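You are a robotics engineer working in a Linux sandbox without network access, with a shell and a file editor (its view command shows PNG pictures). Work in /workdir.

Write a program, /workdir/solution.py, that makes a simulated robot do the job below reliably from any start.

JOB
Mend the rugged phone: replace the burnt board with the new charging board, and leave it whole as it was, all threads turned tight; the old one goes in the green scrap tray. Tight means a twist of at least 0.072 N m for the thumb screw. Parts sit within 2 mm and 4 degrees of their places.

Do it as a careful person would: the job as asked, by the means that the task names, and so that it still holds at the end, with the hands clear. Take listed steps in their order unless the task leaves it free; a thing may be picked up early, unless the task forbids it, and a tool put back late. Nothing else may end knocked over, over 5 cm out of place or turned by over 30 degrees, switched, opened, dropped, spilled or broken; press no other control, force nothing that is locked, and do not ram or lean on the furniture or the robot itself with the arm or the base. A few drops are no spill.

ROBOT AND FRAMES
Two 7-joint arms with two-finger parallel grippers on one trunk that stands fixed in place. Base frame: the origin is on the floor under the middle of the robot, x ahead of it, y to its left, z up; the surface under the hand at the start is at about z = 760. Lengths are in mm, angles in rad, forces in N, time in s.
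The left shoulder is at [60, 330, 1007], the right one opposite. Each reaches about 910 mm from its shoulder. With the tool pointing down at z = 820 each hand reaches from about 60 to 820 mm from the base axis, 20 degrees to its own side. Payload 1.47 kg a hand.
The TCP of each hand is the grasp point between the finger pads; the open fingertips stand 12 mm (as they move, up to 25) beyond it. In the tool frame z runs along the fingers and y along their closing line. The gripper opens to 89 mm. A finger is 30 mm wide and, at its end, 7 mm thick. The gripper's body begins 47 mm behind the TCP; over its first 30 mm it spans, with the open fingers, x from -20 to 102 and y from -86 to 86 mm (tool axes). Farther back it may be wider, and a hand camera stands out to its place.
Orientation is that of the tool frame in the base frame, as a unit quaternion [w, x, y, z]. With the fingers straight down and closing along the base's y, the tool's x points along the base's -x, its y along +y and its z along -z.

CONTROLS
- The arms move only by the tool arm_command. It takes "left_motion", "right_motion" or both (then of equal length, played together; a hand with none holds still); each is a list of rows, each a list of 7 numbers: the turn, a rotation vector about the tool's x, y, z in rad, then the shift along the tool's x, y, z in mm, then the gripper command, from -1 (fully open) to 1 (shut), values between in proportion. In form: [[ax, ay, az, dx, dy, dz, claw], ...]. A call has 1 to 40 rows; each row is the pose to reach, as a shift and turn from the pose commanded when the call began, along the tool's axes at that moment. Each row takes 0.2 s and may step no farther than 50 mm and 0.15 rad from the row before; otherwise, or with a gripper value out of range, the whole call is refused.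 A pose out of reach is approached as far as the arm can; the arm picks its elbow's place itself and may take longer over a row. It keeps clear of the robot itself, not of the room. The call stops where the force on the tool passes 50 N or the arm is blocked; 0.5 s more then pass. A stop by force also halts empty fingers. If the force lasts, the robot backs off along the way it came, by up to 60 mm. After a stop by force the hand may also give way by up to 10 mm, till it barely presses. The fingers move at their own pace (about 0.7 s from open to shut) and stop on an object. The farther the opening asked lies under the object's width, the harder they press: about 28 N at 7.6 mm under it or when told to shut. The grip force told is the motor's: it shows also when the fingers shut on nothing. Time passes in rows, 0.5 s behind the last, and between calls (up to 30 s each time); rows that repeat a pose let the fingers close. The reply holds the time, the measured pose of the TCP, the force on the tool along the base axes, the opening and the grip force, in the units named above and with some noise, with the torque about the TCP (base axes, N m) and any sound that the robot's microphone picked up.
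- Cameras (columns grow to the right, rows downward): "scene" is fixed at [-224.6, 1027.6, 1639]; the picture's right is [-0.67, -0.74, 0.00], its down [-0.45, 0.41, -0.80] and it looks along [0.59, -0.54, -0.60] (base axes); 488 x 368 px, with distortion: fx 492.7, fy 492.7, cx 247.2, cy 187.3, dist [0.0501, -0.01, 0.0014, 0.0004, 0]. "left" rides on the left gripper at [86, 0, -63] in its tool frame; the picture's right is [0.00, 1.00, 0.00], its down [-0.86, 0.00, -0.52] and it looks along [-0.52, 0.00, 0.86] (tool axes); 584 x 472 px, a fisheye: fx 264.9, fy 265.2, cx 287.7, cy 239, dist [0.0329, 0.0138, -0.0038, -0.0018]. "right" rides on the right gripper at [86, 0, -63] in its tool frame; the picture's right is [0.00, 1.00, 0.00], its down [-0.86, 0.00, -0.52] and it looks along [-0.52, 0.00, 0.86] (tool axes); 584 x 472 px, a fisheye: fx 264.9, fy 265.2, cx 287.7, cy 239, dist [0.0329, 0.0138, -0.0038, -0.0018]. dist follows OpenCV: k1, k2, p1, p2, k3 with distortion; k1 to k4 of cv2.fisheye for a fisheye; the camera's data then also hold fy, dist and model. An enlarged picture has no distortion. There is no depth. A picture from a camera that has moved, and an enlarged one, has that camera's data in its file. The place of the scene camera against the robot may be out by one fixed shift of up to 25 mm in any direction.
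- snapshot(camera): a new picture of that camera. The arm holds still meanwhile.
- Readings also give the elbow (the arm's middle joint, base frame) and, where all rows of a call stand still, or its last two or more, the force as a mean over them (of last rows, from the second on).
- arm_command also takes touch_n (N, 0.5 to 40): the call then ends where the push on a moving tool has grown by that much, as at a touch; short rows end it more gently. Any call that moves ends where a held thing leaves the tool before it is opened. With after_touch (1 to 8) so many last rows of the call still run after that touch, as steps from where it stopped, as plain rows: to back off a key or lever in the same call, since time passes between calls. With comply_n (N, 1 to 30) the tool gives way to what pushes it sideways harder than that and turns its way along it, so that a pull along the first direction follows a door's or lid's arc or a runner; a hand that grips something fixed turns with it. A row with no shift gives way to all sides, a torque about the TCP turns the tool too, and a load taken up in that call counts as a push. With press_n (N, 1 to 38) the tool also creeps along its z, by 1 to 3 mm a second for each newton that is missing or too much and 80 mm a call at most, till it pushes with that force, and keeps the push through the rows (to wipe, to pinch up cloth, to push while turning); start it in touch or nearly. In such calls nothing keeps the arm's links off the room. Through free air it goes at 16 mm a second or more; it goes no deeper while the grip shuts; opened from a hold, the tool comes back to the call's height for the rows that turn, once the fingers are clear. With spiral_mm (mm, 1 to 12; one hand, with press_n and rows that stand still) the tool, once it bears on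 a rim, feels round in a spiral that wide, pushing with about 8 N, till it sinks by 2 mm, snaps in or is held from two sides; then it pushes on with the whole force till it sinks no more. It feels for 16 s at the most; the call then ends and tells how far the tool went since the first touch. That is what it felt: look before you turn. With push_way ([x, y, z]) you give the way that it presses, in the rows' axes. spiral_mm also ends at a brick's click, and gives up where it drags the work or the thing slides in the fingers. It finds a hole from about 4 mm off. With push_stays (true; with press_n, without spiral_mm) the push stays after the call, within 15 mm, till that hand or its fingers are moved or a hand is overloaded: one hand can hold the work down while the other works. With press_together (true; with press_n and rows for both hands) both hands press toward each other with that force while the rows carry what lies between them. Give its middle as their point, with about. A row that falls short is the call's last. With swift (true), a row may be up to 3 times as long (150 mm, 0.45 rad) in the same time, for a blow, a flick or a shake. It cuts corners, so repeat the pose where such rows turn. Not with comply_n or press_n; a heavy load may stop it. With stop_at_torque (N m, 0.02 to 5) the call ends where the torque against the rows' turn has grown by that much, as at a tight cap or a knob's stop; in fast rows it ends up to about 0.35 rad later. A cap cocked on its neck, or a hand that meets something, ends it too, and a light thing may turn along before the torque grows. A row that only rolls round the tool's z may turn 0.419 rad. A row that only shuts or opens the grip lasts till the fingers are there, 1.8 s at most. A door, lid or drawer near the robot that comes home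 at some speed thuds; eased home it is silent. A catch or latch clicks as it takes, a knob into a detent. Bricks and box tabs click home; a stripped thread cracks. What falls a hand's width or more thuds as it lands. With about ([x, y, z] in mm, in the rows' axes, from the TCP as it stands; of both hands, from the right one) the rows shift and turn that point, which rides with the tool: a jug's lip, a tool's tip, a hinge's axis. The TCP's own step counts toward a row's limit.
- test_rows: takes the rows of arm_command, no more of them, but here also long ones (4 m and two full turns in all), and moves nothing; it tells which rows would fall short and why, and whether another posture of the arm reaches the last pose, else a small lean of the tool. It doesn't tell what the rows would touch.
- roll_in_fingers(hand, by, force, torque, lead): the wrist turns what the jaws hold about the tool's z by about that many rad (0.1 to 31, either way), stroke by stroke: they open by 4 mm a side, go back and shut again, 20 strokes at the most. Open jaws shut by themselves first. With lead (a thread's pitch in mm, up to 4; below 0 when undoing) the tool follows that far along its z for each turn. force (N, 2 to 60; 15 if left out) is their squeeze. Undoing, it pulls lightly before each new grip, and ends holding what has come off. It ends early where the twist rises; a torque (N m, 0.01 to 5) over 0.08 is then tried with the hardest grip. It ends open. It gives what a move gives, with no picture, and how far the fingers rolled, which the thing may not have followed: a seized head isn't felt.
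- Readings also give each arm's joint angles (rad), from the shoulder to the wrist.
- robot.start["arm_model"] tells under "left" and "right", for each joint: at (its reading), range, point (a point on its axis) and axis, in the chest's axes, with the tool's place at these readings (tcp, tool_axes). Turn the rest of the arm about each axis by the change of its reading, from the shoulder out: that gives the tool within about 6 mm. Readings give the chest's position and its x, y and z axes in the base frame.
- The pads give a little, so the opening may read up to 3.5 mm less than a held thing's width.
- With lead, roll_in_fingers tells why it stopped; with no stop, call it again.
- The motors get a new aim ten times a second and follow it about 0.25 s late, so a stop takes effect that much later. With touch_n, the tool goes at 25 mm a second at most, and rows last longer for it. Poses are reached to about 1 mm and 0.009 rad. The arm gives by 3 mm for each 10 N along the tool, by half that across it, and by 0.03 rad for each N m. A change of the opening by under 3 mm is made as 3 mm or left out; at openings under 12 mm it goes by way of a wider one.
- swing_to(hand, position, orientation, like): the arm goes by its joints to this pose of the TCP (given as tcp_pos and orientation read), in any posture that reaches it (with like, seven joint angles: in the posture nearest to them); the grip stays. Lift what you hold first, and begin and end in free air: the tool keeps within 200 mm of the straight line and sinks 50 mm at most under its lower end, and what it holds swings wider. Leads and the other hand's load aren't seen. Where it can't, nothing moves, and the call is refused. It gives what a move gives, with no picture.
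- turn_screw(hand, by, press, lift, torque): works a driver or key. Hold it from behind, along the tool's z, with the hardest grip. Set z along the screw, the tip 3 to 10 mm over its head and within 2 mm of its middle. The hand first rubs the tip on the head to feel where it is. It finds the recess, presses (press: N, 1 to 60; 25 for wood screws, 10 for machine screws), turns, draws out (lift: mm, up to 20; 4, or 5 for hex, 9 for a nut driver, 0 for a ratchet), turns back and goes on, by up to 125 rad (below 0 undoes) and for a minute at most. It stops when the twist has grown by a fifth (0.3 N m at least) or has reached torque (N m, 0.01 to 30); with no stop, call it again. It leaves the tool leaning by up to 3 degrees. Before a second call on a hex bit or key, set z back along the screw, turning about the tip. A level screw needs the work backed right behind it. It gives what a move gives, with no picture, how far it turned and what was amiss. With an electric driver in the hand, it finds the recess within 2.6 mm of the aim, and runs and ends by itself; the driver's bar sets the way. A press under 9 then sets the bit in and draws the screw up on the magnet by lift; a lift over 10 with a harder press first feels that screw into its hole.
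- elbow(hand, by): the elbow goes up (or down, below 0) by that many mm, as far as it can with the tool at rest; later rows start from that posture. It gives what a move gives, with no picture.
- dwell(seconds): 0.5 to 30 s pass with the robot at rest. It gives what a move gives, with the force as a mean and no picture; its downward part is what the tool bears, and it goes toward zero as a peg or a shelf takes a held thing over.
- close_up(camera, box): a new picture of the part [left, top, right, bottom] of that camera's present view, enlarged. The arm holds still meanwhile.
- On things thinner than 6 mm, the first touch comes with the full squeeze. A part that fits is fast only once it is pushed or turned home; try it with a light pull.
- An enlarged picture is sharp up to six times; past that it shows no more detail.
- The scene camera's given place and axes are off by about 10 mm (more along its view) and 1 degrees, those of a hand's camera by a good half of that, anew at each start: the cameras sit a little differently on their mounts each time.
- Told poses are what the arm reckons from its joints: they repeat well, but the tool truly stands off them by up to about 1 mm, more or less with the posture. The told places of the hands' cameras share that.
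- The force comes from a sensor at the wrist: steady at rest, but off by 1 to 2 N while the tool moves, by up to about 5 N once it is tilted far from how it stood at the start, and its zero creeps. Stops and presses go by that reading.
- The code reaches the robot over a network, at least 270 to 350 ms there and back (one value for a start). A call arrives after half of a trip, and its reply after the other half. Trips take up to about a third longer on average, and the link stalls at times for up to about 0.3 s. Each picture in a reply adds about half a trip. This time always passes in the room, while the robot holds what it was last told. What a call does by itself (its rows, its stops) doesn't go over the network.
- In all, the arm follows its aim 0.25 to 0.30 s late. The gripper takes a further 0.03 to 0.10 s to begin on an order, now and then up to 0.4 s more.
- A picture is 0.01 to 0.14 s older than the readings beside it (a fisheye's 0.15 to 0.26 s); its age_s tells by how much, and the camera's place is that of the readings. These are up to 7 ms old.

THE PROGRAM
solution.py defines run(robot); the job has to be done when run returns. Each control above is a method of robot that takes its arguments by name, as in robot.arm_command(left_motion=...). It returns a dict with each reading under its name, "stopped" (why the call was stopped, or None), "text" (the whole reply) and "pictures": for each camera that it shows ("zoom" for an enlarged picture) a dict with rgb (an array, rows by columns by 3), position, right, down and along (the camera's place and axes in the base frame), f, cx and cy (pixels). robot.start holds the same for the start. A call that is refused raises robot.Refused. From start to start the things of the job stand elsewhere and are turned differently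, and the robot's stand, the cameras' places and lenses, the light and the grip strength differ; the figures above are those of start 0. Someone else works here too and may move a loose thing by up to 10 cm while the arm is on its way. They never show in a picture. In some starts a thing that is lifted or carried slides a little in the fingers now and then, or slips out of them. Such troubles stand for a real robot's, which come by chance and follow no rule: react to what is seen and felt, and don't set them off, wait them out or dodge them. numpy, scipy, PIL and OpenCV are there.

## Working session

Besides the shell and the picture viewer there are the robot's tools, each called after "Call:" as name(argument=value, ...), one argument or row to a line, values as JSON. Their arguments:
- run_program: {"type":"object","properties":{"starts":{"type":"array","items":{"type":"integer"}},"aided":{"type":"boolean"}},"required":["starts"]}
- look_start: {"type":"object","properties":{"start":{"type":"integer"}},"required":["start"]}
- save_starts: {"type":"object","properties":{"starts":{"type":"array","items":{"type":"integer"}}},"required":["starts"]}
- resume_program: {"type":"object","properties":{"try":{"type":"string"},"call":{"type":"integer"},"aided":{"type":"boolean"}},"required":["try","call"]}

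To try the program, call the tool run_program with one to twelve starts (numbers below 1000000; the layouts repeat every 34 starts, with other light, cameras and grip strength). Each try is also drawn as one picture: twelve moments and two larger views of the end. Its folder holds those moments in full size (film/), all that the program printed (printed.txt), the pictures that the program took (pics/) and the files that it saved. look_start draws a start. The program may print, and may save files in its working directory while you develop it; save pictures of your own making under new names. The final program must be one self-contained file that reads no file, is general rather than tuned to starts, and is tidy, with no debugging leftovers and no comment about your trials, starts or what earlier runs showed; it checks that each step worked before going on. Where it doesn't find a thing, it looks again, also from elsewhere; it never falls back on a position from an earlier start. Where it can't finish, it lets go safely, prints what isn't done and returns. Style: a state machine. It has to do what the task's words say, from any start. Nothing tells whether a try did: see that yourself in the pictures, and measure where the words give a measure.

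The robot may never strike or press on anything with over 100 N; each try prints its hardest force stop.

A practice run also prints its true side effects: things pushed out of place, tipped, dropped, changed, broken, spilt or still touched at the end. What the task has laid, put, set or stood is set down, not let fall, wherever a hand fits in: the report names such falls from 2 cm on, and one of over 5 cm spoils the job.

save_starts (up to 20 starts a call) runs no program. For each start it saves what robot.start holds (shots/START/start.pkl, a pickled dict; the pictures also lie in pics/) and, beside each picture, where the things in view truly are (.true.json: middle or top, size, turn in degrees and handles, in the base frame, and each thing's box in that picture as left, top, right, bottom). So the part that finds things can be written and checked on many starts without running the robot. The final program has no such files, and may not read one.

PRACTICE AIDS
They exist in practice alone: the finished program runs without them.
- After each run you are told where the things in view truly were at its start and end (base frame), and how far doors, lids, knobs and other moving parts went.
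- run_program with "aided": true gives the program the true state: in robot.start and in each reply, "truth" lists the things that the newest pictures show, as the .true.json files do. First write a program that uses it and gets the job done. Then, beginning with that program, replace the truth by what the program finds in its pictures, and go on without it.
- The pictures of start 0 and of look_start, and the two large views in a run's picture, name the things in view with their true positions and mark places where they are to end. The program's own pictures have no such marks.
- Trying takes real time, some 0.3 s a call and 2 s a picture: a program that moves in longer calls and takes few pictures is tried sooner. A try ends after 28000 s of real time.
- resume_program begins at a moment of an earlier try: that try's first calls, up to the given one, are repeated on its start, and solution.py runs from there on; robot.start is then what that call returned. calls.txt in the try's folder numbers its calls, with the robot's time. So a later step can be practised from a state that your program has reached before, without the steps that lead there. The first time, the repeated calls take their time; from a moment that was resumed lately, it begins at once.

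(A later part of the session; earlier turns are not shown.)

```bash
cd /workdir && cat src/60_job.py
```

```text
# ---------------------------------------------------------------- the job

class State(Enum):
    SURVEY = "finding the phone, the new board and the scrap tray"
    CALIBRATE = "calibrating the hand cameras"
    FETCH_BOARD = "fetching the new board"
    UNSCREW = "undoing the thumb screws"
    SHELL_OFF = "taking off the back shell"
    BATTERY_OUT = "taking out the battery"
    SPEAKER_OUT = "taking out the speaker"
    SCRAP_BOARD = "putting the burnt board in the scrap tray"
    BOARD_IN = "fitting the new board"
    SPEAKER_IN = "fitting the speaker"
    BATTERY_IN = "fitting the battery"
    SHELL_ON = "fitting the back shell"
    TIGHTEN = "tightening the thumb screws"
    DONE = "done"


ALL_ROUND = np.radians(np.arange(0, 360, 9))
NEARLY = np.radians(np.arange(-12, 13, 3))
OUTLOOKS = ((620, 20, 1100), (620, -170, 1100), (620, -360, 1100))
FROM_ABOVE = pointing_down(np.pi, 0.44)
ALONG_TABLE = -np.pi / 2
NUDGES = ((0, 0), (0, 0), (0.6, 0), (-0.6, 0), (0, 0.6), (0, -0.6), (0, 0), (0.6, 0.6), (-0.6, -0.6), (0.6, -0.6),
          (-0.6, 0.6), (1.2, 0), (-1.2, 0))

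HEAD, AROUND_HEAD, ON_HEAD = 14.0, 23.0, 5.0    # a screw head's width, and the openings round it and on it
PITCH, THREAD = 0.7, 32.0                       # mm a turn; rad from tight to free
LEAD = PITCH / (2 * np.pi)
TIGHT = 0.1                                     # N m


class Repair:
    """The state machine. Each state is a method that returns the next state or raises a setback."""

    ATTEMPTS = 5

    def __init__(self, robot):
        self.robot = robot
        self.left, self.right = Hand(robot, "left"), Hand(robot, "right")
        self.phone = Part("phone", PHONE_PATTERN, 0.9, (105, 56), 35.0)
        self.shell = Part("back shell", SHELL_PATTERN, 1.5, (86, 38), 14.0, (0, 0, 0), level_grip(0, -2.7, 16, 30),
                          repeat=8.0)
        self.battery = Part("battery", BATTERY_PATTERN, 1.0, (34, 27), 9.0, (4.1, 0, -2.5), level_grip(-3, 6.7, 54, 64))
        self.speaker = Part("speaker", SPEAKER_PATTERN, 0.5, (30, 27), 12.0, (56, 0, -2.1), level_grip(0, 4.8, 54, 64),
                            rest=Pose((0, 0, 8.8), rot("y", 0.21)))
        self.old_board = Part("burnt board", OLD_BOARD_PATTERN, 0.6, (12, 24), 6.0, (56, 0, -8.2), BOARD_END_GRIP)
        self.new_board = Part("new board", NEW_BOARD_PATTERN, 0.6, (12, 24), 6.0, (56, 0, -8.2), BOARD_END_GRIP)
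        self.parts = (self.shell, self.battery, self.speaker, self.old_board, self.new_board)
        self.tray = self.spare_tray = self.bench = None
        self.overviews, self.sightings = [], []
        self.undone = {x: 0.0 for x in SCREWS}      # how far each screw is turned back from tight
        self.free, self.tight = set(), set()
        self.scrapper = self.right                  # the hand that takes the burnt board to the tray
        self.phone_measured = False

    def run(self, state=State.SURVEY):
        setbacks = Counter()
        while state is not State.DONE:
            try:
                state = self.step(state)
            except (Setback, self.robot.Refused) as trouble:
                print(f"While {state.value}: {trouble}")
                setbacks[state] += 1
                if setbacks[state] == self.ATTEMPTS:
                    break
        self.withdraw()
        left_over = [later.value for later in list(State)[list(State).index(state):-1]]
        print("Not done: " + "; ".join(left_over) if left_over else "The phone is mended.")

    def step(self, state):
        for hand in (self.left, self.right):
            if hand.load:
                self.park(hand)
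        return getattr(self, state.name.lower())()

    def withdraw(self):
        """Sets down whatever is held, if need be right where it is, and takes both hands clear."""
        for hand in (self.left, self.right):
            for action in (self.park, self.let_down, Hand.retire):
                try:
                    if bool(hand.load) != (action is Hand.retire):
                        action(hand)
                except (Setback, self.robot.Refused) as trouble:
                    print(f"While withdrawing: {trouble}")

    # ------------------------------------------------------------ states

    def survey(self):
        hand = self.right
        self.left.retire()
        hand.retire()
        self.overviews, self.sightings = [], []
        hand.opening = 12.0
        for outlook in OUTLOOKS:
            hand.travel(hand.looking_from(np.array(outlook), FROM_ABOVE), CLEAR)
            view = hand.snapshot()
            self.overviews.append(view)
            for _, guess in search(view, SHELL_PATTERN, Pose((*outlook[:2], PHONE_TOP)), 260, ALL_ROUND, 3.0, keep=1):
                self.sight_shell(hand, guess, self.sightings)
            self.tray = self.tray or find_tray(view, outlook, 330)
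        if not self.sightings or not self.tray:
            raise Setback("the phone or the scrap tray is not in sight")
        found = [search(view, SPARE_PATTERN, Pose((720, 100, TABLE + 17)), 300, ALL_ROUND, 2.0)[0]
                 for view in self.overviews[:2]]
        self.new_board.pose = max(found, key=lambda match: match[0])[1]
        self.shell.pose = self.sightings[-1][1].at_height(PHONE_TOP).level_frame()
        return State.CALIBRATE

    def calibrate(self):
        """Works out how the cameras truly sit from several views of the shell."""
        hand, shell = self.right, self.shell
        inward = np.append(hand.shoulder[:2] - shell.pose.p[:2], 0)
        over = shell.pose.p + 20 * inward / np.linalg.norm(inward) + 85 * UP
        sightings = list(self.sightings)
        hand.opening = OPEN
        for yaw in (-1.9, -0.4):
            hand.travel(Pose(over, pointing_down(yaw)), CLEAR)
            self.sight_shell(hand, shell.pose, sightings)
        if len(sightings) < len(self.sightings) + 2:
            return State.SURVEY
        hand.mount, shell.pose, miss = solve_mount(sightings, SHELL_PATTERN, shell.pose, LEVEL)
        if miss > 0.45:
            hand.mount = Pose()
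            return State.SURVEY
        self.phone.pose = shell.pose
        views = [View(view.picture, hand.mount, view.tool, view.width) for view in self.overviews]
        self.bench = Bench(views, self.phone.pose)
        hand.retire()

        hand, sightings = self.left, []
        for lean in np.radians(np.arange(0, 70, 5)):
            axes = pointing_down(np.pi + hand.bearing(shell.pose.p) + 0.35, lean)
            outlook = hand.looking_from(shell.pose.p - 280 * (axes @ hand.eye.R[:, 2]), axes)
            if hand.reaches(outlook, 15):
                break
        hand.go(Pose((380, 120, 1000), outlook.R), outlook)
        self.sight_shell(hand, shell.pose, sightings)
        if not sightings:
            hand.retire()
            return State.SURVEY
        hand.mount = solve_mount(sightings, SHELL_PATTERN, shell.pose, FIXED)[0]
        return State.FETCH_BOARD

    def fetch_board(self):
        """The spare tray is beyond the right hand's reach, so the left one brings the board over."""
        self.right.retire()
        self.pick(self.left, self.new_board)
        self.spare_tray = self.spare_tray or self.new_board.pose @ Pose((36, 0, 0))
        self.park(self.left)
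        self.left.retire()
        return State.UNSCREW

    def unscrew(self):
        """The undone screws stay in the shell's holes and come off with it."""
        hand = self.right
        for x in sorted(set(SCREWS) - self.free):
            self.straddle_screw(x)
            while self.undone[x] < THREAD - 1:
                self.stroke(x, -THREAD)
            idle = hand.weigh()
            self.stroke(x, -THREAD)
            hand.rise(2, pace=1)
            pull = hand.weigh() - idle
            hand.sink(2, touch=2, pace=1)
            self.leave_screw()
            if pull > 0.8:
                raise Setback("a screw is still in its thread")
            self.free.add(x)
            self.undone[x] = THREAD
        return State.SHELL_OFF

    def shell_off(self):
        hand = self.right
        if self.pick(hand, self.shell) > 1.6:
            self.let_down(hand)
            self.free.clear()
            return State.UNSCREW
        self.park(hand)
        return State.BATTERY_OUT

    def battery_out(self):
        self.take_out(self.battery)
        return State.SPEAKER_OUT

    def speaker_out(self):
        self.take_out(self.speaker)
        return State.SCRAP_BOARD

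    def scrap_board(self):
        board, hand = self.old_board, self.scrapper
        board.pose = board.pose or self.phone.pose @ board.seat
        (self.right if hand is self.left else self.left).retire()
        self.locate(hand, board)
        if not self.in_tray(board):
            self.take(hand, board)
            self.set_down(hand, self.carry_to_tray(hand))
            self.locate(hand, board)
            if not self.in_tray(board):
                raise Setback("the burnt board does not lie in the tray")
        self.left.retire()
        return State.BOARD_IN

    def board_in(self):
        self.put_in(self.new_board)
        return State.SPEAKER_IN

    def speaker_in(self):
        self.put_in(self.speaker)
        return State.BATTERY_IN

    def battery_in(self):
        self.put_in(self.battery)
        return State.SHELL_ON

    def shell_on(self):
        self.put_in(self.shell)
        return State.TIGHTEN

    def tighten(self):
        hand = self.right
        for x in sorted(set(SCREWS) - self.tight):
            self.straddle_screw(x)
            while self.undone[x] > 7 and not self.stroke(x, self.undone[x] - 6, stop_at_torque=0.05):
                pass
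            hand.roll(hand.roll_left(-1), regrip=AROUND_HEAD)
            reply = self.robot.roll_in_fingers(hand=hand.side, by=16.0, torque=TIGHT, lead=PITCH)
            print(reply["text"])
            hand.read(reply)
            self.leave_screw()
            self.tight.add(x)
        return State.DONE

    # ------------------------------------------------------------ screws

    def screw_grip(self, x):
        """Where the TCP belongs on a screw."""
        return self.phone.pose((x, 0, tip_length(HEAD) + 2.2 + LEAD * np.clip(self.undone[x], 0, THREAD)))

    def straddle_screw(self, x):
        hand = self.right
        self.locate(hand, self.shell)
        self.phone.pose = self.shell.pose.at_height(PHONE_TOP).level_frame()
        hand.opening = AROUND_HEAD
        grip = Pose(self.screw_grip(x), pointing_down(self.phone.pose.yaw))
        hand.travel(grip.moved(22 * UP), grip.p[2] + 22)
        if hand.move(grip, pace=4, touch_n=4):
            hand.rise(40)
            raise Setback("the fingers met something over a screw")

    def stroke(self, x, angle, **options):
        """Winds the wrist back and turns a screw by up to an angle (above 0 does it up); tells if it was stopped."""
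        hand, way = self.right, np.sign(angle)
        hand.roll(hand.roll_left(-way), regrip=AROUND_HEAD)
        before = hand.heading(hand.aim, hand.wrist)
        grip = Pose(self.screw_grip(x), pointing_down(before))
        error = grip.inv() @ hand.aim
        if np.linalg.norm(error.p) > 0.45 or error.angle > 0.008:
            hand.move(grip, pace=5)
        angle = way * min(abs(angle), abs(hand.roll_left(way)))
        stopped = hand.roll(angle, LEAD * angle, regrip=ON_HEAD, **options)
        if abs(hand.width - HEAD) > 2.5:
            self.leave_screw()
            raise Setback("the fingers missed a screw")
        self.undone[x] -= before - hand.heading(hand.pose, hand.wrist)
        return bool(stopped)

    def leave_screw(self):
        self.right.grip(AROUND_HEAD)
        self.right.rise(24)

    # ------------------------------------------------------------ the phone's parts

    def take_out(self, part):
        part.pose = part.pose or self.phone.pose @ part.seat
        self.pick(self.right, part)
        self.park(self.right)

    def put_in(self, part):
        if not self.phone_measured:
            self.measure_phone()
        self.pick(self.right, part)
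        self.phone_measured = False
        self.insert(part)
        if part is not self.shell:
            self.measure_phone()
        self.locate(self.right, part)
        error = (self.phone.pose @ part.seat).inv() @ part.pose
        if np.linalg.norm(error.p[:2]) > 1.4 or abs(error.p[2]) > 1.0 or error.angle * max(part.size) > 1.5:
            raise Setback(f"the {part.name} does not sit in its place")

    def insert(self, part):
        """Lowers the held part into its place, feeling round if it lands on a rim."""
        hand, seat = self.right, self.phone.pose @ part.seat
        self.carry(hand, seat)
        for nudge in NUDGES:
            if not any(nudge):
                self.remeasure_hold(hand)
            target = seat @ Pose((*nudge, 0)) @ hand.hold.inv()
            hand.move(target.at_height(max(hand.aim.p[2], target.p[2] + 4)), pace=1)
            if not hand.sink(hand.aim.p[2] - target.p[2] + 3.5, touch=5):
                break
            if hand.pose.p[2] < target.p[2] + 1.1:
                return self.release(hand, seat)
            hand.rise(3, pace=3)
        hand.rise(25, pace=4)
        raise Setback(f"the {part.name} does not go in")

    def measure_phone(self):
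        """Measures the open phone by its main board and its two brass posts."""
        hand, phone = self.right, self.phone
        hand.opening = max(hand.opening, 55)
        for back in (0, 120, 220):
            if back:
                hand.go(self.over_phone(back))
                phone.pose = self.hunt(hand, phone, back) or phone.pose
                phone.pose = phone.pose.at_height(PHONE_TOP).level_frame()
            hand.travel(self.over_phone(0), CLEAR - 10)
            views = [hand.close_up(phone.pose((x, 0, -5)), radius) for x, radius in ((-64, 32), (77, 14))]
            pose, agreement = fit(views, PHONE_PATTERN, phone.pose, LEVEL, (3, 2, 1.2, 0.6))
            if agreement > 0.7:
                phone.pose, self.phone_measured = pose, True
                return
        raise Setback("the phone is not in sight")

    def over_phone(self, extra):
        return self.within_reach(self.right, self.phone.pose @ Pose((20, 0, 68 + extra), pointing_down(0)))

    # ------------------------------------------------------------ the scrap tray

    def in_tray(self, board):
        corners = (self.tray.inv() @ board.pose)(raised(rectangle(-12, 12, -24, 24), 0))
        return (np.abs(corners[:, :2]) < TRAY_ROOM + 7).all() and corners[:, 2].max() < -5

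    def carry_to_tray(self, hand):
        """Carries the held board over the tray, which is measured afresh there; gives the pose to lay it down."""
        target = self.place_in_tray(hand)
        for _ in range(3):
            self.carry_to(hand, target)
            self.remeasure_hold(hand)
            self.look_at_tray(hand)
            before, target = target, self.place_in_tray(hand)
            if np.linalg.norm(target.p - before.p) < 30:
                self.carry_to(hand, target)
                return target
        raise Setback("the scrap tray does not stay in its place")

    def look_at_tray(self, hand):
        for higher, reach in ((0, 30), (70, 130), (110, 200)):
            if higher:
                hand.go(self.within_reach(hand, hand.aim.moved(higher * UP)), pace=30)
            tray = find_tray(hand.snapshot(), self.tray.p, reach)
            if tray:
                self.tray = tray
                return
        raise Setback("the scrap tray is not in sight")

    def place_in_tray(self, hand):
        """A tool pose that lays the held board on the tray's floor with the fingers clear of the walls."""
        half = hand.width / 2
        fingers = np.array([(x, side * (half + out), tip_length(hand.width) - up)
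                            for x in (-15, 15) for side in (-1, 1) for out, up in ((11, 0), (15, 24))])
        board = hand.hold(raised(rectangle(-12, 12, -24, 24), -6))
        options = []
        for lean in np.radians(np.arange(0, 41, 4)):
            for yaw in np.radians(np.arange(90, 271, 10)):
                axes = pointing_down(yaw, lean)
                points = np.vstack([fingers, board]) @ axes.T @ self.tray.R
                low, high = points.min(0), points.max(0)
                spare = TRAY_ROOM - (high - low)[:2] / 2
                inward = (hand.shoulder - self.tray.p) @ self.tray.R
                middle = np.clip(inward[:2], -1, 1) * np.maximum(spare - 14, 0) - (low + high)[:2] / 2
                target = Pose(self.tray((*middle, TRAY_FLOOR - TRAY_RIM - low[2])), axes)
                if spare.min() > 5 and hand.reaches(target.moved(45 * UP), 10):
                    askew = abs(wrap(yaw - np.pi - hand.bearing(target.p)))
                    options.append(((target @ hand.hold).tilt + 0.15 * askew - 0.02 * min(spare.min(), 14), target))
        if not options:
            self.scrapper = self.left if hand is self.right else self.right
            raise Setback(f"the scrap tray is beyond the {hand.side} hand's reach")
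        return min(options, key=lambda option: option[0])[1]

    # ------------------------------------------------------------ seeing

    def sight_shell(self, hand, guess, sightings):
        view = hand.close_up(guess.p, 95)
        pose = self.match(view, self.shell, guess, 30, np.r_[NEARLY, NEARLY + np.pi], FREE)
        if pose and abs(pose.p[2] - PHONE_TOP) < 25 and pose.tilt < 0.08:
            sightings.append((view, pose))

    def match(self, view, part, frame, reach, turns, doubt):
        """The part's pose near a frame as a view shows it, or None."""
        reaches = part.grain * np.array([2, 1.3, 0.8, 0.5])
        guesses = search(view, part.pattern, frame, reach, turns, part.grain, keep=2)
        fits = [fit([view], part.pattern, guess, doubt, reaches)
                for likeness, guess in guesses if likeness > max(0.45, 0.85 * guesses[0][0])]
        if fits and part.repeat:
            best = max(fits, key=lambda result: result[1])[0]
            fits += [fit([view], part.pattern, best @ Pose((x, 0, 0)), doubt, reaches[2:])
                     for x in (-part.repeat, part.repeat)]
        pose, agreement = max(fits, key=lambda result: result[1], default=(None, 0))
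        return pose if agreement > 0.7 else None

    def measure(self, hand, part, expected, doubt=FREE, reach=8.0):
        """The part's pose near the expected one, or None. It is truest if the part lies in the expected plane."""
        view = hand.close_up(expected.p, part.pattern.radius + reach)
        pose = self.match(view, part, expected, reach, NEARLY, doubt)
        if pose:
            offset = expected.inv() @ pose
            if abs(offset.p[2]) < 1.2 and offset.tilt < np.clip(1.2 / max(part.size), 0.02, 0.06):
                flat, agreement = fit([view], part.pattern, expected @ offset.level_frame().at_height(0), LEVEL)
                return flat if agreement > 0.85 else pose
        return pose

    def hunt(self, hand, part, reach):
        """Looks round the place where a part was last seen, from where the hand is."""
        frame = Pose(part.pose.p if part is self.phone else (*part.pose.p[:2], TABLE + part.height + 8))
        view = hand.close_up(frame.p, reach + part.pattern.radius)
        others = [other.pose.p for other in self.parts if other is not part and other.pose]
        for _, guess in search(view, part.pattern, frame, reach, ALL_ROUND, max(2 * part.grain, reach / 130), keep=4):
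            if part.size[0] < 20 and any(np.linalg.norm(guess.p - other) < 15 for other in others):
                continue
            view = hand.close_up(guess.p, part.pattern.radius + 12)
            pose = self.match(view, part, guess, 12, np.r_[NEARLY, NEARLY + np.pi], FREE)
            if pose and pose.tilt < 0.6:
                return pose
        return None

    def locate(self, hand, part):
        """Takes the hand over a part and measures it. If it is gone, searches from farther and farther off."""
        for back in (0, 110, 210, None):
            if back is None:
                self.search_bench(hand, part)
            elif back:
                hand.go(self.backed_off(hand, part, back))
                pose = self.hunt(hand, part, back + 20)
                if not pose:
                    continue
                part.pose = pose
            hand.opening = self.grasp_of(hand, part)[1].opening
            hand.travel(self.backed_off(hand, part, 0), CLEAR - 15)
            pose = self.measure(hand, part, part.pose) or self.hunt(hand, part, 45)
            if pose:
                part.pose = pose
                return
        raise Setback(f"the {part.name} is not in sight")

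    def search_bench(self, hand, part):
        """Searches for a part with the right hand's camera from each outlook over the bench."""
        self.left.retire()
        last = part.pose
        for outlook in OUTLOOKS:
            self.right.travel(self.right.looking_from(np.array(outlook), FROM_ABOVE), CLEAR)
            for ahead in (-70, 130):
                part.pose = Pose((outlook[0] + ahead, outlook[1] + (120 if outlook[1] > 0 else 0), last.p[2]))
                part.pose = self.hunt(self.right, part, 170)
                if part.pose:
                    if hand is self.left:
                        self.right.retire()
                    return
        part.pose = last
        raise Setback(f"the {part.name} is nowhere in sight")

    # ------------------------------------------------------------ handling

    def grasp_of(self, hand, part):
        """The tool's pose for taking a part where it lies, and the grip."""
        lying = part.pose
        if lying.tilt < 0.1 or abs(lying.tilt - part.rest.tilt) < 0.1:
            lying = lying.level_frame() @ Pose(R=part.rest.R if lying.tilt > 0.1 else None)
        if hand is self.right:
            return lying @ part.grip.pose, part.grip
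        half_turn = Pose(R=rot("z", np.pi if (lying.p - hand.shoulder) @ lying.R[:, 1] < 0 else 0))
        for lean in np.radians(np.arange(0, 50, 2.5)):
            grip = board_side_grip(lean)
            grasp = lying @ half_turn @ grip.pose
            if hand.reaches(grasp, 12) and hand.reaches(grasp.moved(55 * UP), 12):
                break
        return grasp, grip

    def backed_off(self, hand, part, extra):
        """A pose over a part's grasp from which the camera sees it."""
        return self.within_reach(hand, self.grasp_of(hand, part)[0].moved(52 * UP).nudged([0, 0, -extra, 0, 0, 0]))

    def within_reach(self, hand, pose):
        for _ in range(40):
            if hand.reaches(pose):
                break
            pose = pose.moved(0.01 * (hand.shoulder - pose.p) * (1, 1, 0))
        return pose

    def pick(self, hand, part):
        self.locate(hand, part)
        return self.take(hand, part)

    def take(self, hand, part):
        """Takes a part that was just measured, lifts it a little and tells its weight."""
        grasp, grip = self.grasp_of(hand, part)
        hand.go(grasp.moved(36 * UP))
        idle = -hand.force[2]
        if not hand.move(grasp.moved(5 * UP), pace=8, touch_n=6):
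            hand.sink(5, touch=4, pace=1.5)
        if hand.pose.p[2] > grasp.p[2] + 2.5:
            hand.rise(40)
            raise Setback(f"the fingers met something over the {part.name}")
        hand.grip(grip.width - 12)
        if abs(hand.width - grip.width) > 2.5:
            hand.grip(grip.opening)
            hand.rise(40)
            raise Setback(f"the fingers missed the {part.name}")
        hold = hand.pose.inv() @ part.pose
        hand.load, hand.held_by, hand.hold = part, grip, Pose(hold.p * (1, 0, 1), hold.R)
        hand.rise(12, pace=3)
        return -hand.force[2] - idle

    def known_things(self, but=None):
        things = [(part.pose, part.size) for part in (self.phone, *self.parts) if part.pose and part is not but]
        return things + [(pose, size) for pose, size in ((self.tray, (65, 50)), (self.spare_tray, (75, 50))) if pose]

    def carry(self, hand, goal):
        self.carry_to(hand, goal @ hand.hold.inv())

    def carry_to(self, hand, target):
        """Carries the held part low over the bench till the tool stands above a target."""
        part = hand.load
        ceiling = PHONE_TOP + (22 if hand is self.left else 8)
        if self.bench.crosses_clutter(hand.pose.p, target.p, part.pattern.radius + 25, self.known_things()):
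            ceiling = PHONE_TOP + 45
        height = ceiling + part.height - (target.R @ hand.hold.p)[2]
        hand.travel(target.at_height(height), height, pace=30)

    def remeasure_hold(self, hand):
        """Looks at how the part now sits in the fingers."""
        pose = self.measure(hand, hand.load, hand.pose @ hand.hold, HELD, reach=10)
        if pose:
            hand.hold = hand.pose.inv() @ pose
        return pose

    def parking_place(self, hand, part):
        """A bare place on the table where the part, held as it is, can be set down and taken again."""
        room = (max(part.size[1], part.grip.opening / 2 + 14) + 6, max(part.size[0], 26) + 8)
        near = self.phone.pose.p if hand is self.right else (self.phone.pose.p + hand.pose.p) / 2
        for place in self.bench.spots(room, self.known_things(part), near):
            for yaw in (ALONG_TABLE, ALONG_TABLE - 0.5):
                goal = Pose.level(*place, yaw) @ part.rest
                if hand.reaches((goal @ hand.hold.inv()).moved(60 * UP), 12) and self.right.reaches(
                        (goal @ part.grip.pose).moved(60 * UP), 25):
                    return goal
        raise Setback(f"there is no bare place for the {part.name}")

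    def park(self, hand):
        goal = self.parking_place(hand, hand.load)
        self.carry(hand, goal)
        self.remeasure_hold(hand)
        self.set_down(hand, goal @ hand.hold.inv(), goal)

    def set_down(self, hand, target, goal=None):
        """Lowers the held part onto the surface at a tool pose and lets go."""
        leeway = 3.5 + 2 * self.bench.refusals
        touched = hand.move(target.moved(8 * UP), pace=8, touch_n=4)
        hand.check_load()
        if not (touched or hand.sink(16, touch=3, pace=1.5)) or hand.pose.p[2] > target.p[2] + leeway:
            self.bench.rule_out(hand.pose(hand.hold.p))
            hand.rise(40)
            raise Setback(f"there is no level footing for the {hand.load.name}")
        self.release(hand, goal or hand.pose @ hand.hold)

    def let_down(self, hand):
        """Lowers the held part onto whatever is under it and lets go."""
        if not hand.sink(hand.pose.p[2] - TABLE, touch=4, pace=4):
            raise Setback(f"there is nothing under the {hand.load.name}")
        self.release(hand, hand.pose @ hand.hold)

    def release(self, hand, place):
        hand.load.pose, hand.load = place, None
        hand.grip(hand.held_by.opening)
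        hand.rise(52, pace=15)
```

```bash
cd /workdir && cat src/20_match.py src/30_parts.py
```

```text
# ---------------------------------------------------------------- matching patterns to pictures

class Patch:
    """A flat, evenly coloured area of a part. With `against`, its rim serves for exact fits."""

    def __init__(self, outline, z, colour, against=None):
        self.outline, self.z = np.asarray(outline, float), z
        self.colour = None if colour is None else np.array(colour, float)
        self.against = against


class Pattern:
    """What a part looks like from above, in its own frame."""

    def __init__(self, patches, spacing):
        self.patches = patches
        points, normals, weights = [], [], []
        for patch in patches:
            if patch.against is None:
                continue
            weight = patch.colour - patch.against
            for a, b in zip(patch.outline, np.roll(patch.outline, -1, axis=0)):
                length = np.linalg.norm(b - a)
                count = max(1, int(length / spacing))
                for k in range(count):
                    points.append([*(a + (b - a) * (k + 1) / (count + 1)), patch.z])
                    normals.append([(b[1] - a[1]) / length, (a[0] - b[0]) / length, 0])
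                    weights.append(weight / np.linalg.norm(weight))
        self.points, self.normals, self.weights = map(np.array, (points, normals, weights))
        self.radius = max(np.linalg.norm(patch.outline, axis=1).max() for patch in patches)

    def paint(self, yaw, step):
        """The pattern as a small picture and the mask of its known cells."""
        fine, half = 3, int(self.radius / step) + 2
        size = 2 * half + 1
        canvas = np.zeros((size * fine, size * fine, 4), np.float32)
        for patch in self.patches:
            cells = (patch.outline @ rot("z", yaw)[:2, :2].T / step + half + 0.5) * fine - 0.5
            value = (0, 0, 0, 0) if patch.colour is None else (*patch.colour, 1)
            cv2.fillPoly(canvas, [np.round(cells * 16).astype(np.int32)], value, shift=4)
        canvas = cv2.resize(canvas, (size, size), interpolation=cv2.INTER_AREA)
        cover = cv2.GaussianBlur(canvas, (0, 0), 0.7)
        return cover[..., :3] / np.maximum(cover[..., 3:], 1e-3), (canvas[..., 3] > 0.9).astype(np.float32)


def search(view, pattern, frame, reach, turns, step, keep=3):
    """The likeliest poses of a pattern in a frame's plane, within `reach` of its origin, as (likeness, pose)."""
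    half = reach + pattern.radius + 3 * step
    plan = view.plan(frame, half, half, step)
    image = plan.rgb - plan.rgb.mean()
    squares = (image ** 2).sum(2)
    best, best_turn = -1.0, 0.0
    for turn in turns:
        colours, mask = pattern.paint(turn, step)
        cells = mask.sum()
        template = (colours - (colours * mask[..., None]).sum() / (3 * cells)) * mask[..., None]
        product = cv2.matchTemplate(image, template.astype(np.float32), cv2.TM_CCORR)
        total = cv2.matchTemplate(image.sum(2), mask, cv2.TM_CCORR)
        spread = cv2.matchTemplate(squares, mask, cv2.TM_CCORR) - total ** 2 / (3 * cells)
        likeness = product / np.sqrt((np.maximum(spread, 0) + 200 * cells) * (template ** 2).sum())
        best_turn = np.where(likeness > best, turn, best_turn)
        best = np.maximum(best, likeness)
    rim = (image.shape[0] - best.shape[0]) // 2
    best = np.where(plan.seen[rim:-rim, rim:-rim], best, -1).astype(np.float32)
    found = []
    for _ in range(keep):
        _, likeness, _, cell = cv2.minMaxLoc(best)
        turn = rot("z", best_turn[cell[1], cell[0]])
        found.append((likeness, Pose(plan.point(np.add(cell, rim))[0], frame.R @ turn)))
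        cv2.circle(best, cell, max(2, int(0.12 * reach / step)), -1, -1)
    return found


class Edges:
    """Where a pattern's rims truly lie in a view, sought within `reach` mm of where a pose puts them."""

    def __init__(self, view, pattern, pose, reach, camera=None):
        world = pose(pattern.points)
        normals = pattern.normals @ pose.R.T
        uv = view.project(world, camera)
        along = view.project(world + np.cross(pose.R[:, 2], normals), camera) - uv
        along /= np.linalg.norm(along, axis=1, keepdims=True) + 1e-9
        across = np.c_[-along[:, 1], along[:, 0]]
        scale = ((view.project(world + normals, camera) - uv) * across).sum(1)
        across *= np.sign(scale)[:, None]
        scale = np.maximum(np.abs(scale), 1e-3)
        span = int(2 * np.clip(reach * np.median(scale), 2, 40)) + 6
        offsets = 0.5 * np.arange(-span, span + 1)
        profile = 0
        for side in (-1.0, 0.0, 1.0):
            at = (uv + side * along)[:, None] + offsets[:, None] * across[:, None]
            at = at.astype(np.float32)
            colours = cv2.remap(view.rgb, at[..., 0], at[..., 1], cv2.INTER_CUBIC)
            profile = profile + (colours * pattern.weights[:, None]).sum(2) / 3
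        fall = -2 * ndimage.gaussian_filter1d(profile, 2.0, axis=1, order=1)
        rows = np.arange(len(uv))
        peak = 5 + np.argmax((fall * (1 - 0.4 * (offsets / offsets[-1]) ** 2))[:, 5:-5], axis=1)
        before, here, after = (fall[rows, peak + k] for k in (-1, 0, 1))
        shift = np.clip((after - before) / np.maximum(2 * (2 * here - before - after), 1e-6), -1, 1)
        self.visible = view.inside(uv, 4) & ~view.hidden(world)
        strong = (here > 3.0) & (here >= before - 0.05 * here) & (here >= after - 0.05 * here)
        self.used = self.visible & strong
        self.view, self.points = view, pattern.points[self.used]
        self.across, self.scale = across[self.used], scale[self.used]
        self.pixels = (uv + (offsets[peak] + 0.5 * shift)[:, None] * across)[self.used]

    def misses(self, pose, camera=None):
        """How far, in mm, each rim point lies from the edge found for it."""
        if not len(self.points):
            return np.zeros(0)
        return ((self.view.project(pose(self.points), camera) - self.pixels) * self.across).sum(1) / self.scale

    def hits(self, pose):
        return (np.abs(self.misses(pose)) < np.maximum(0.3, 0.8 / self.scale)).sum()


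def robust(misses, scale):
    return np.sign(misses) * np.sqrt(np.log1p((misses / scale) ** 2))


LEVEL = (30, 30, 0.01, 1e-4, 1e-4, 0.5)
FREE = (30, 30, 30, 0.5, 0.5, 0.5)
HELD = (30, 30, 30, 0.02, 0.5, 0.1)
FIXED = (0.01, 0.01, 0.01, 1e-4, 1e-4, 1e-4)


def fit(views, pattern, pose, doubt=LEVEL, reaches=(2.5, 1.2, 0.6)):
    """Refines a pose on the edges in some views, and tells which share of the rims then agrees with them.

    `doubt` is how far each of the pose's six numbers may be off.
    """
    doubt, six = np.array(doubt, float), np.zeros(6)
    for reach in reaches:
        edges = [Edges(view, pattern, pose.nudged(six * doubt), reach) for view in views]

        def errors(x):
            trial = pose.nudged(x * doubt)
            return np.concatenate([robust(e.misses(trial), 0.25 * reach) for e in edges] + [x])

        six = least_squares(errors, six, x_scale="jac", max_nfev=25).x
    pose = pose.nudged(six * doubt)
    expected = max(sum(e.visible.sum() for e in edges), 0.27 * len(pattern.points))
    return pose, sum(e.hits(pose) for e in edges) / expected


def solve_mount(sightings, pattern, pose, pose_doubt):
    """How a hand's camera truly sits, and where the pattern is, from (view, fitted pose) pairs."""
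    doubt = np.r_[[6, 6, 6, 0.012, 0.012, 0.012], pose_doubt]
    edges = [Edges(view, pattern, seen, 0.6) for view, seen in sightings]
    targets = [view.camera.inv()(seen(pattern.points[::12])) for view, seen in sightings]

    def unpack(x):
        x = x * doubt
        return Pose(x[:3], rotvec(x[3:6])), pose.nudged(x[6:])

    def rough(x):
        mount, trial = unpack(x)
        return np.concatenate([((view.told @ mount).inv()(trial(pattern.points[::12])) - target).ravel()
                               for (view, _), target in zip(sightings, targets)] + [x])

    def exact(x):
        mount, trial = unpack(x)
        return np.concatenate([robust(e.misses(trial, e.view.told @ mount), 0.4) for e in edges] + [x])

    x = least_squares(exact, least_squares(rough, np.zeros(12)).x, x_scale="jac", max_nfev=40).x
    mount, pose = unpack(x)
    return mount, pose, max(np.median(np.abs(e.misses(pose, e.view.told @ mount))) for e in edges)
# ---------------------------------------------------------------- the parts
# A part's frame lies on its top face. x runs along the phone towards its speaker end, z points up.

TABLE = 760.0
PHONE_TOP = TABLE + 35.0
SCREWS = (-77.0, 77.0)

ORANGE, SLATE, GREY, WHITE = (215, 110, 55), (65, 65, 70), (115, 115, 130), (210, 210, 220)
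BLACK, BLUE, BRASS, YELLOW = (30, 28, 30), (55, 75, 135), (190, 150, 50), (210, 190, 45)
RED, GREEN, OLIVE = (185, 70, 70), (40, 130, 70), (75, 75, 40)

SHELL_PATTERN = Pattern(
    [Patch(chamfered(-86, 86, -38, 38, 8), 0, ORANGE), Patch(rectangle(-25, 25, -9, 9), 0, SLATE),
     Patch(chamfered(-68.95, -51.05, 0.05, 29.95, 3.2), 0.2, SLATE, ORANGE)]
    + [Patch(rectangle(x - 1.22, x + 1.22, y, y + 18), 0.7, SLATE, ORANGE)
       for x in -34.76 + 8 * np.arange(13) for y in (-32, 14)]
    + [Patch(disc(x, 0, 12), 0, None) for x in SCREWS], spacing=3.0)

PHONE_PATTERN = Pattern(
    [Patch(rectangle(-72, -38, -27, 27), -11, BLUE), Patch(rectangle(-68, -56, -26, -4), -9.55, WHITE, BLUE)]
    + [Patch(rectangle(-67, -57, y - 5, y + 5), -5.35, WHITE) for y in (8, 21)]
    + [Patch(disc(-62.1, y, 3.25, 12), -5.35, BLACK, WHITE) for y in (8, 21)]
    + [Patch(disc(x, 0, 4.55), -1.8, BRASS) for x in SCREWS]
    + [Patch(disc(x, 0, 2.2, 16), -1.8, BLACK, BRASS) for x in SCREWS], spacing=2.0)

BATTERY_PATTERN = Pattern(
    [Patch(rectangle(-33, 31.5, -27, 27), 0, YELLOW), Patch(rectangle(-30, 30, -25, 25), 0, WHITE, YELLOW),
     Patch(rectangle(-33.5, -30.5, -12, 12), 0, RED), Patch(rectangle(-13, 12, -19, -13.5), 0, GREY),
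     Patch(rectangle(-19, 18, 2.5, 8), 0, (150, 150, 165)), Patch(rectangle(-23, 23, 11, 17), 0, (150, 150, 165))],
    spacing=2.0)

SPEAKER_PATTERN = Pattern(
    [Patch(rectangle(-14, 14, -27, 27), 0, GREY), Patch(rectangle(-28, -14, -20, 20), 0, GREY),
     Patch(rectangle(-7.95, 7.95, -16.95, 16.95), 0, WHITE, GREY)]
    + [Patch(rectangle(-5.95, 5.95, y - 0.78, y + 0.78), 0, SLATE, WHITE) for y in 3.19 * (np.arange(10) - 4.5)],
    spacing=1.5)


def board_pattern(colour, marks):
    return Pattern([Patch(rectangle(-12, 12, -24, 24), -3, colour), *marks,
                    Patch(rectangle(-9.9, 1.9, -21.9, -12.1), -0.3, WHITE, SLATE),
                    Patch(disc(-4, 16, 5), -0.1, WHITE, SLATE)], spacing=1.2)


NEW_BOARD_PATTERN = board_pattern(GREEN, [Patch(rectangle(4.7, 11.7, -4, 4), -0.2, WHITE, SLATE),
                                          Patch(rectangle(-8, -1, -6, 8), -2, SLATE)])
OLD_BOARD_PATTERN = board_pattern(OLIVE, [Patch(disc(*blot), -1, BLACK) for blot in
                                          ((4, 0, 7), (-2, -6, 7), (5, 9, 5), (6, -12, 4))])
SPARE_PATTERN = Pattern([Patch(rectangle(-30, 30, -36, 36), 0, WHITE), *NEW_BOARD_PATTERN.patches], spacing=3.0)


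# The tool's pose in a part's frame, the width that it then holds, and how wide the fingers open round it.
Grip = namedtuple("Grip", "pose width opening")


def level_grip(x, depth, width, opening):
    return Grip(Pose((x, 0, tip_length(width) - depth), pointing_down(0)), width, opening)


def corner_grip(corner, yaw, lean, width, opening):
    """A grip by a leaning hand, given by the point between the fingertips' lowest corners."""
    axes = pointing_down(yaw, lean)
    return Grip(Pose(corner - axes @ (-15, 0, tip_length(width)), axes), width, opening)


def board_side_grip(lean):
    """A board taken across its narrow width, by a hand that leans as far as its reach needs."""
    corner = (0, -min(15, 2 / np.tan(lean + 1e-3)), -5.4 - 4 * np.sin(lean))
    return corner_grip(corner, -np.pi / 2, lean, 24, 36)


# Only a finger's corner fits between the guides at a board's ends.
BOARD_END_GRIP = corner_grip((3, 0, -5.4), 0, 0.35, 48, 56)


class Part:
    """A thing to be found and, but for the phone itself, to be handled."""

    def __init__(self, name, pattern, grain, size, height, seat=(0, 0, 0), grip=None, rest=None, repeat=0):
        self.name, self.pattern = name, pattern
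        self.grain, self.repeat = grain, repeat             # a cell size that resolves its pattern; its period along x
        self.size, self.height = np.array(size), height     # half its length and width; its whole height
        self.rest = rest or Pose((0, 0, height))            # how it lies on a flat surface
        self.seat = Pose(seat)                              # its place in the phone
        self.grip = grip                                    # how the right hand takes it
        self.pose = None                                    # where it was last seen
```

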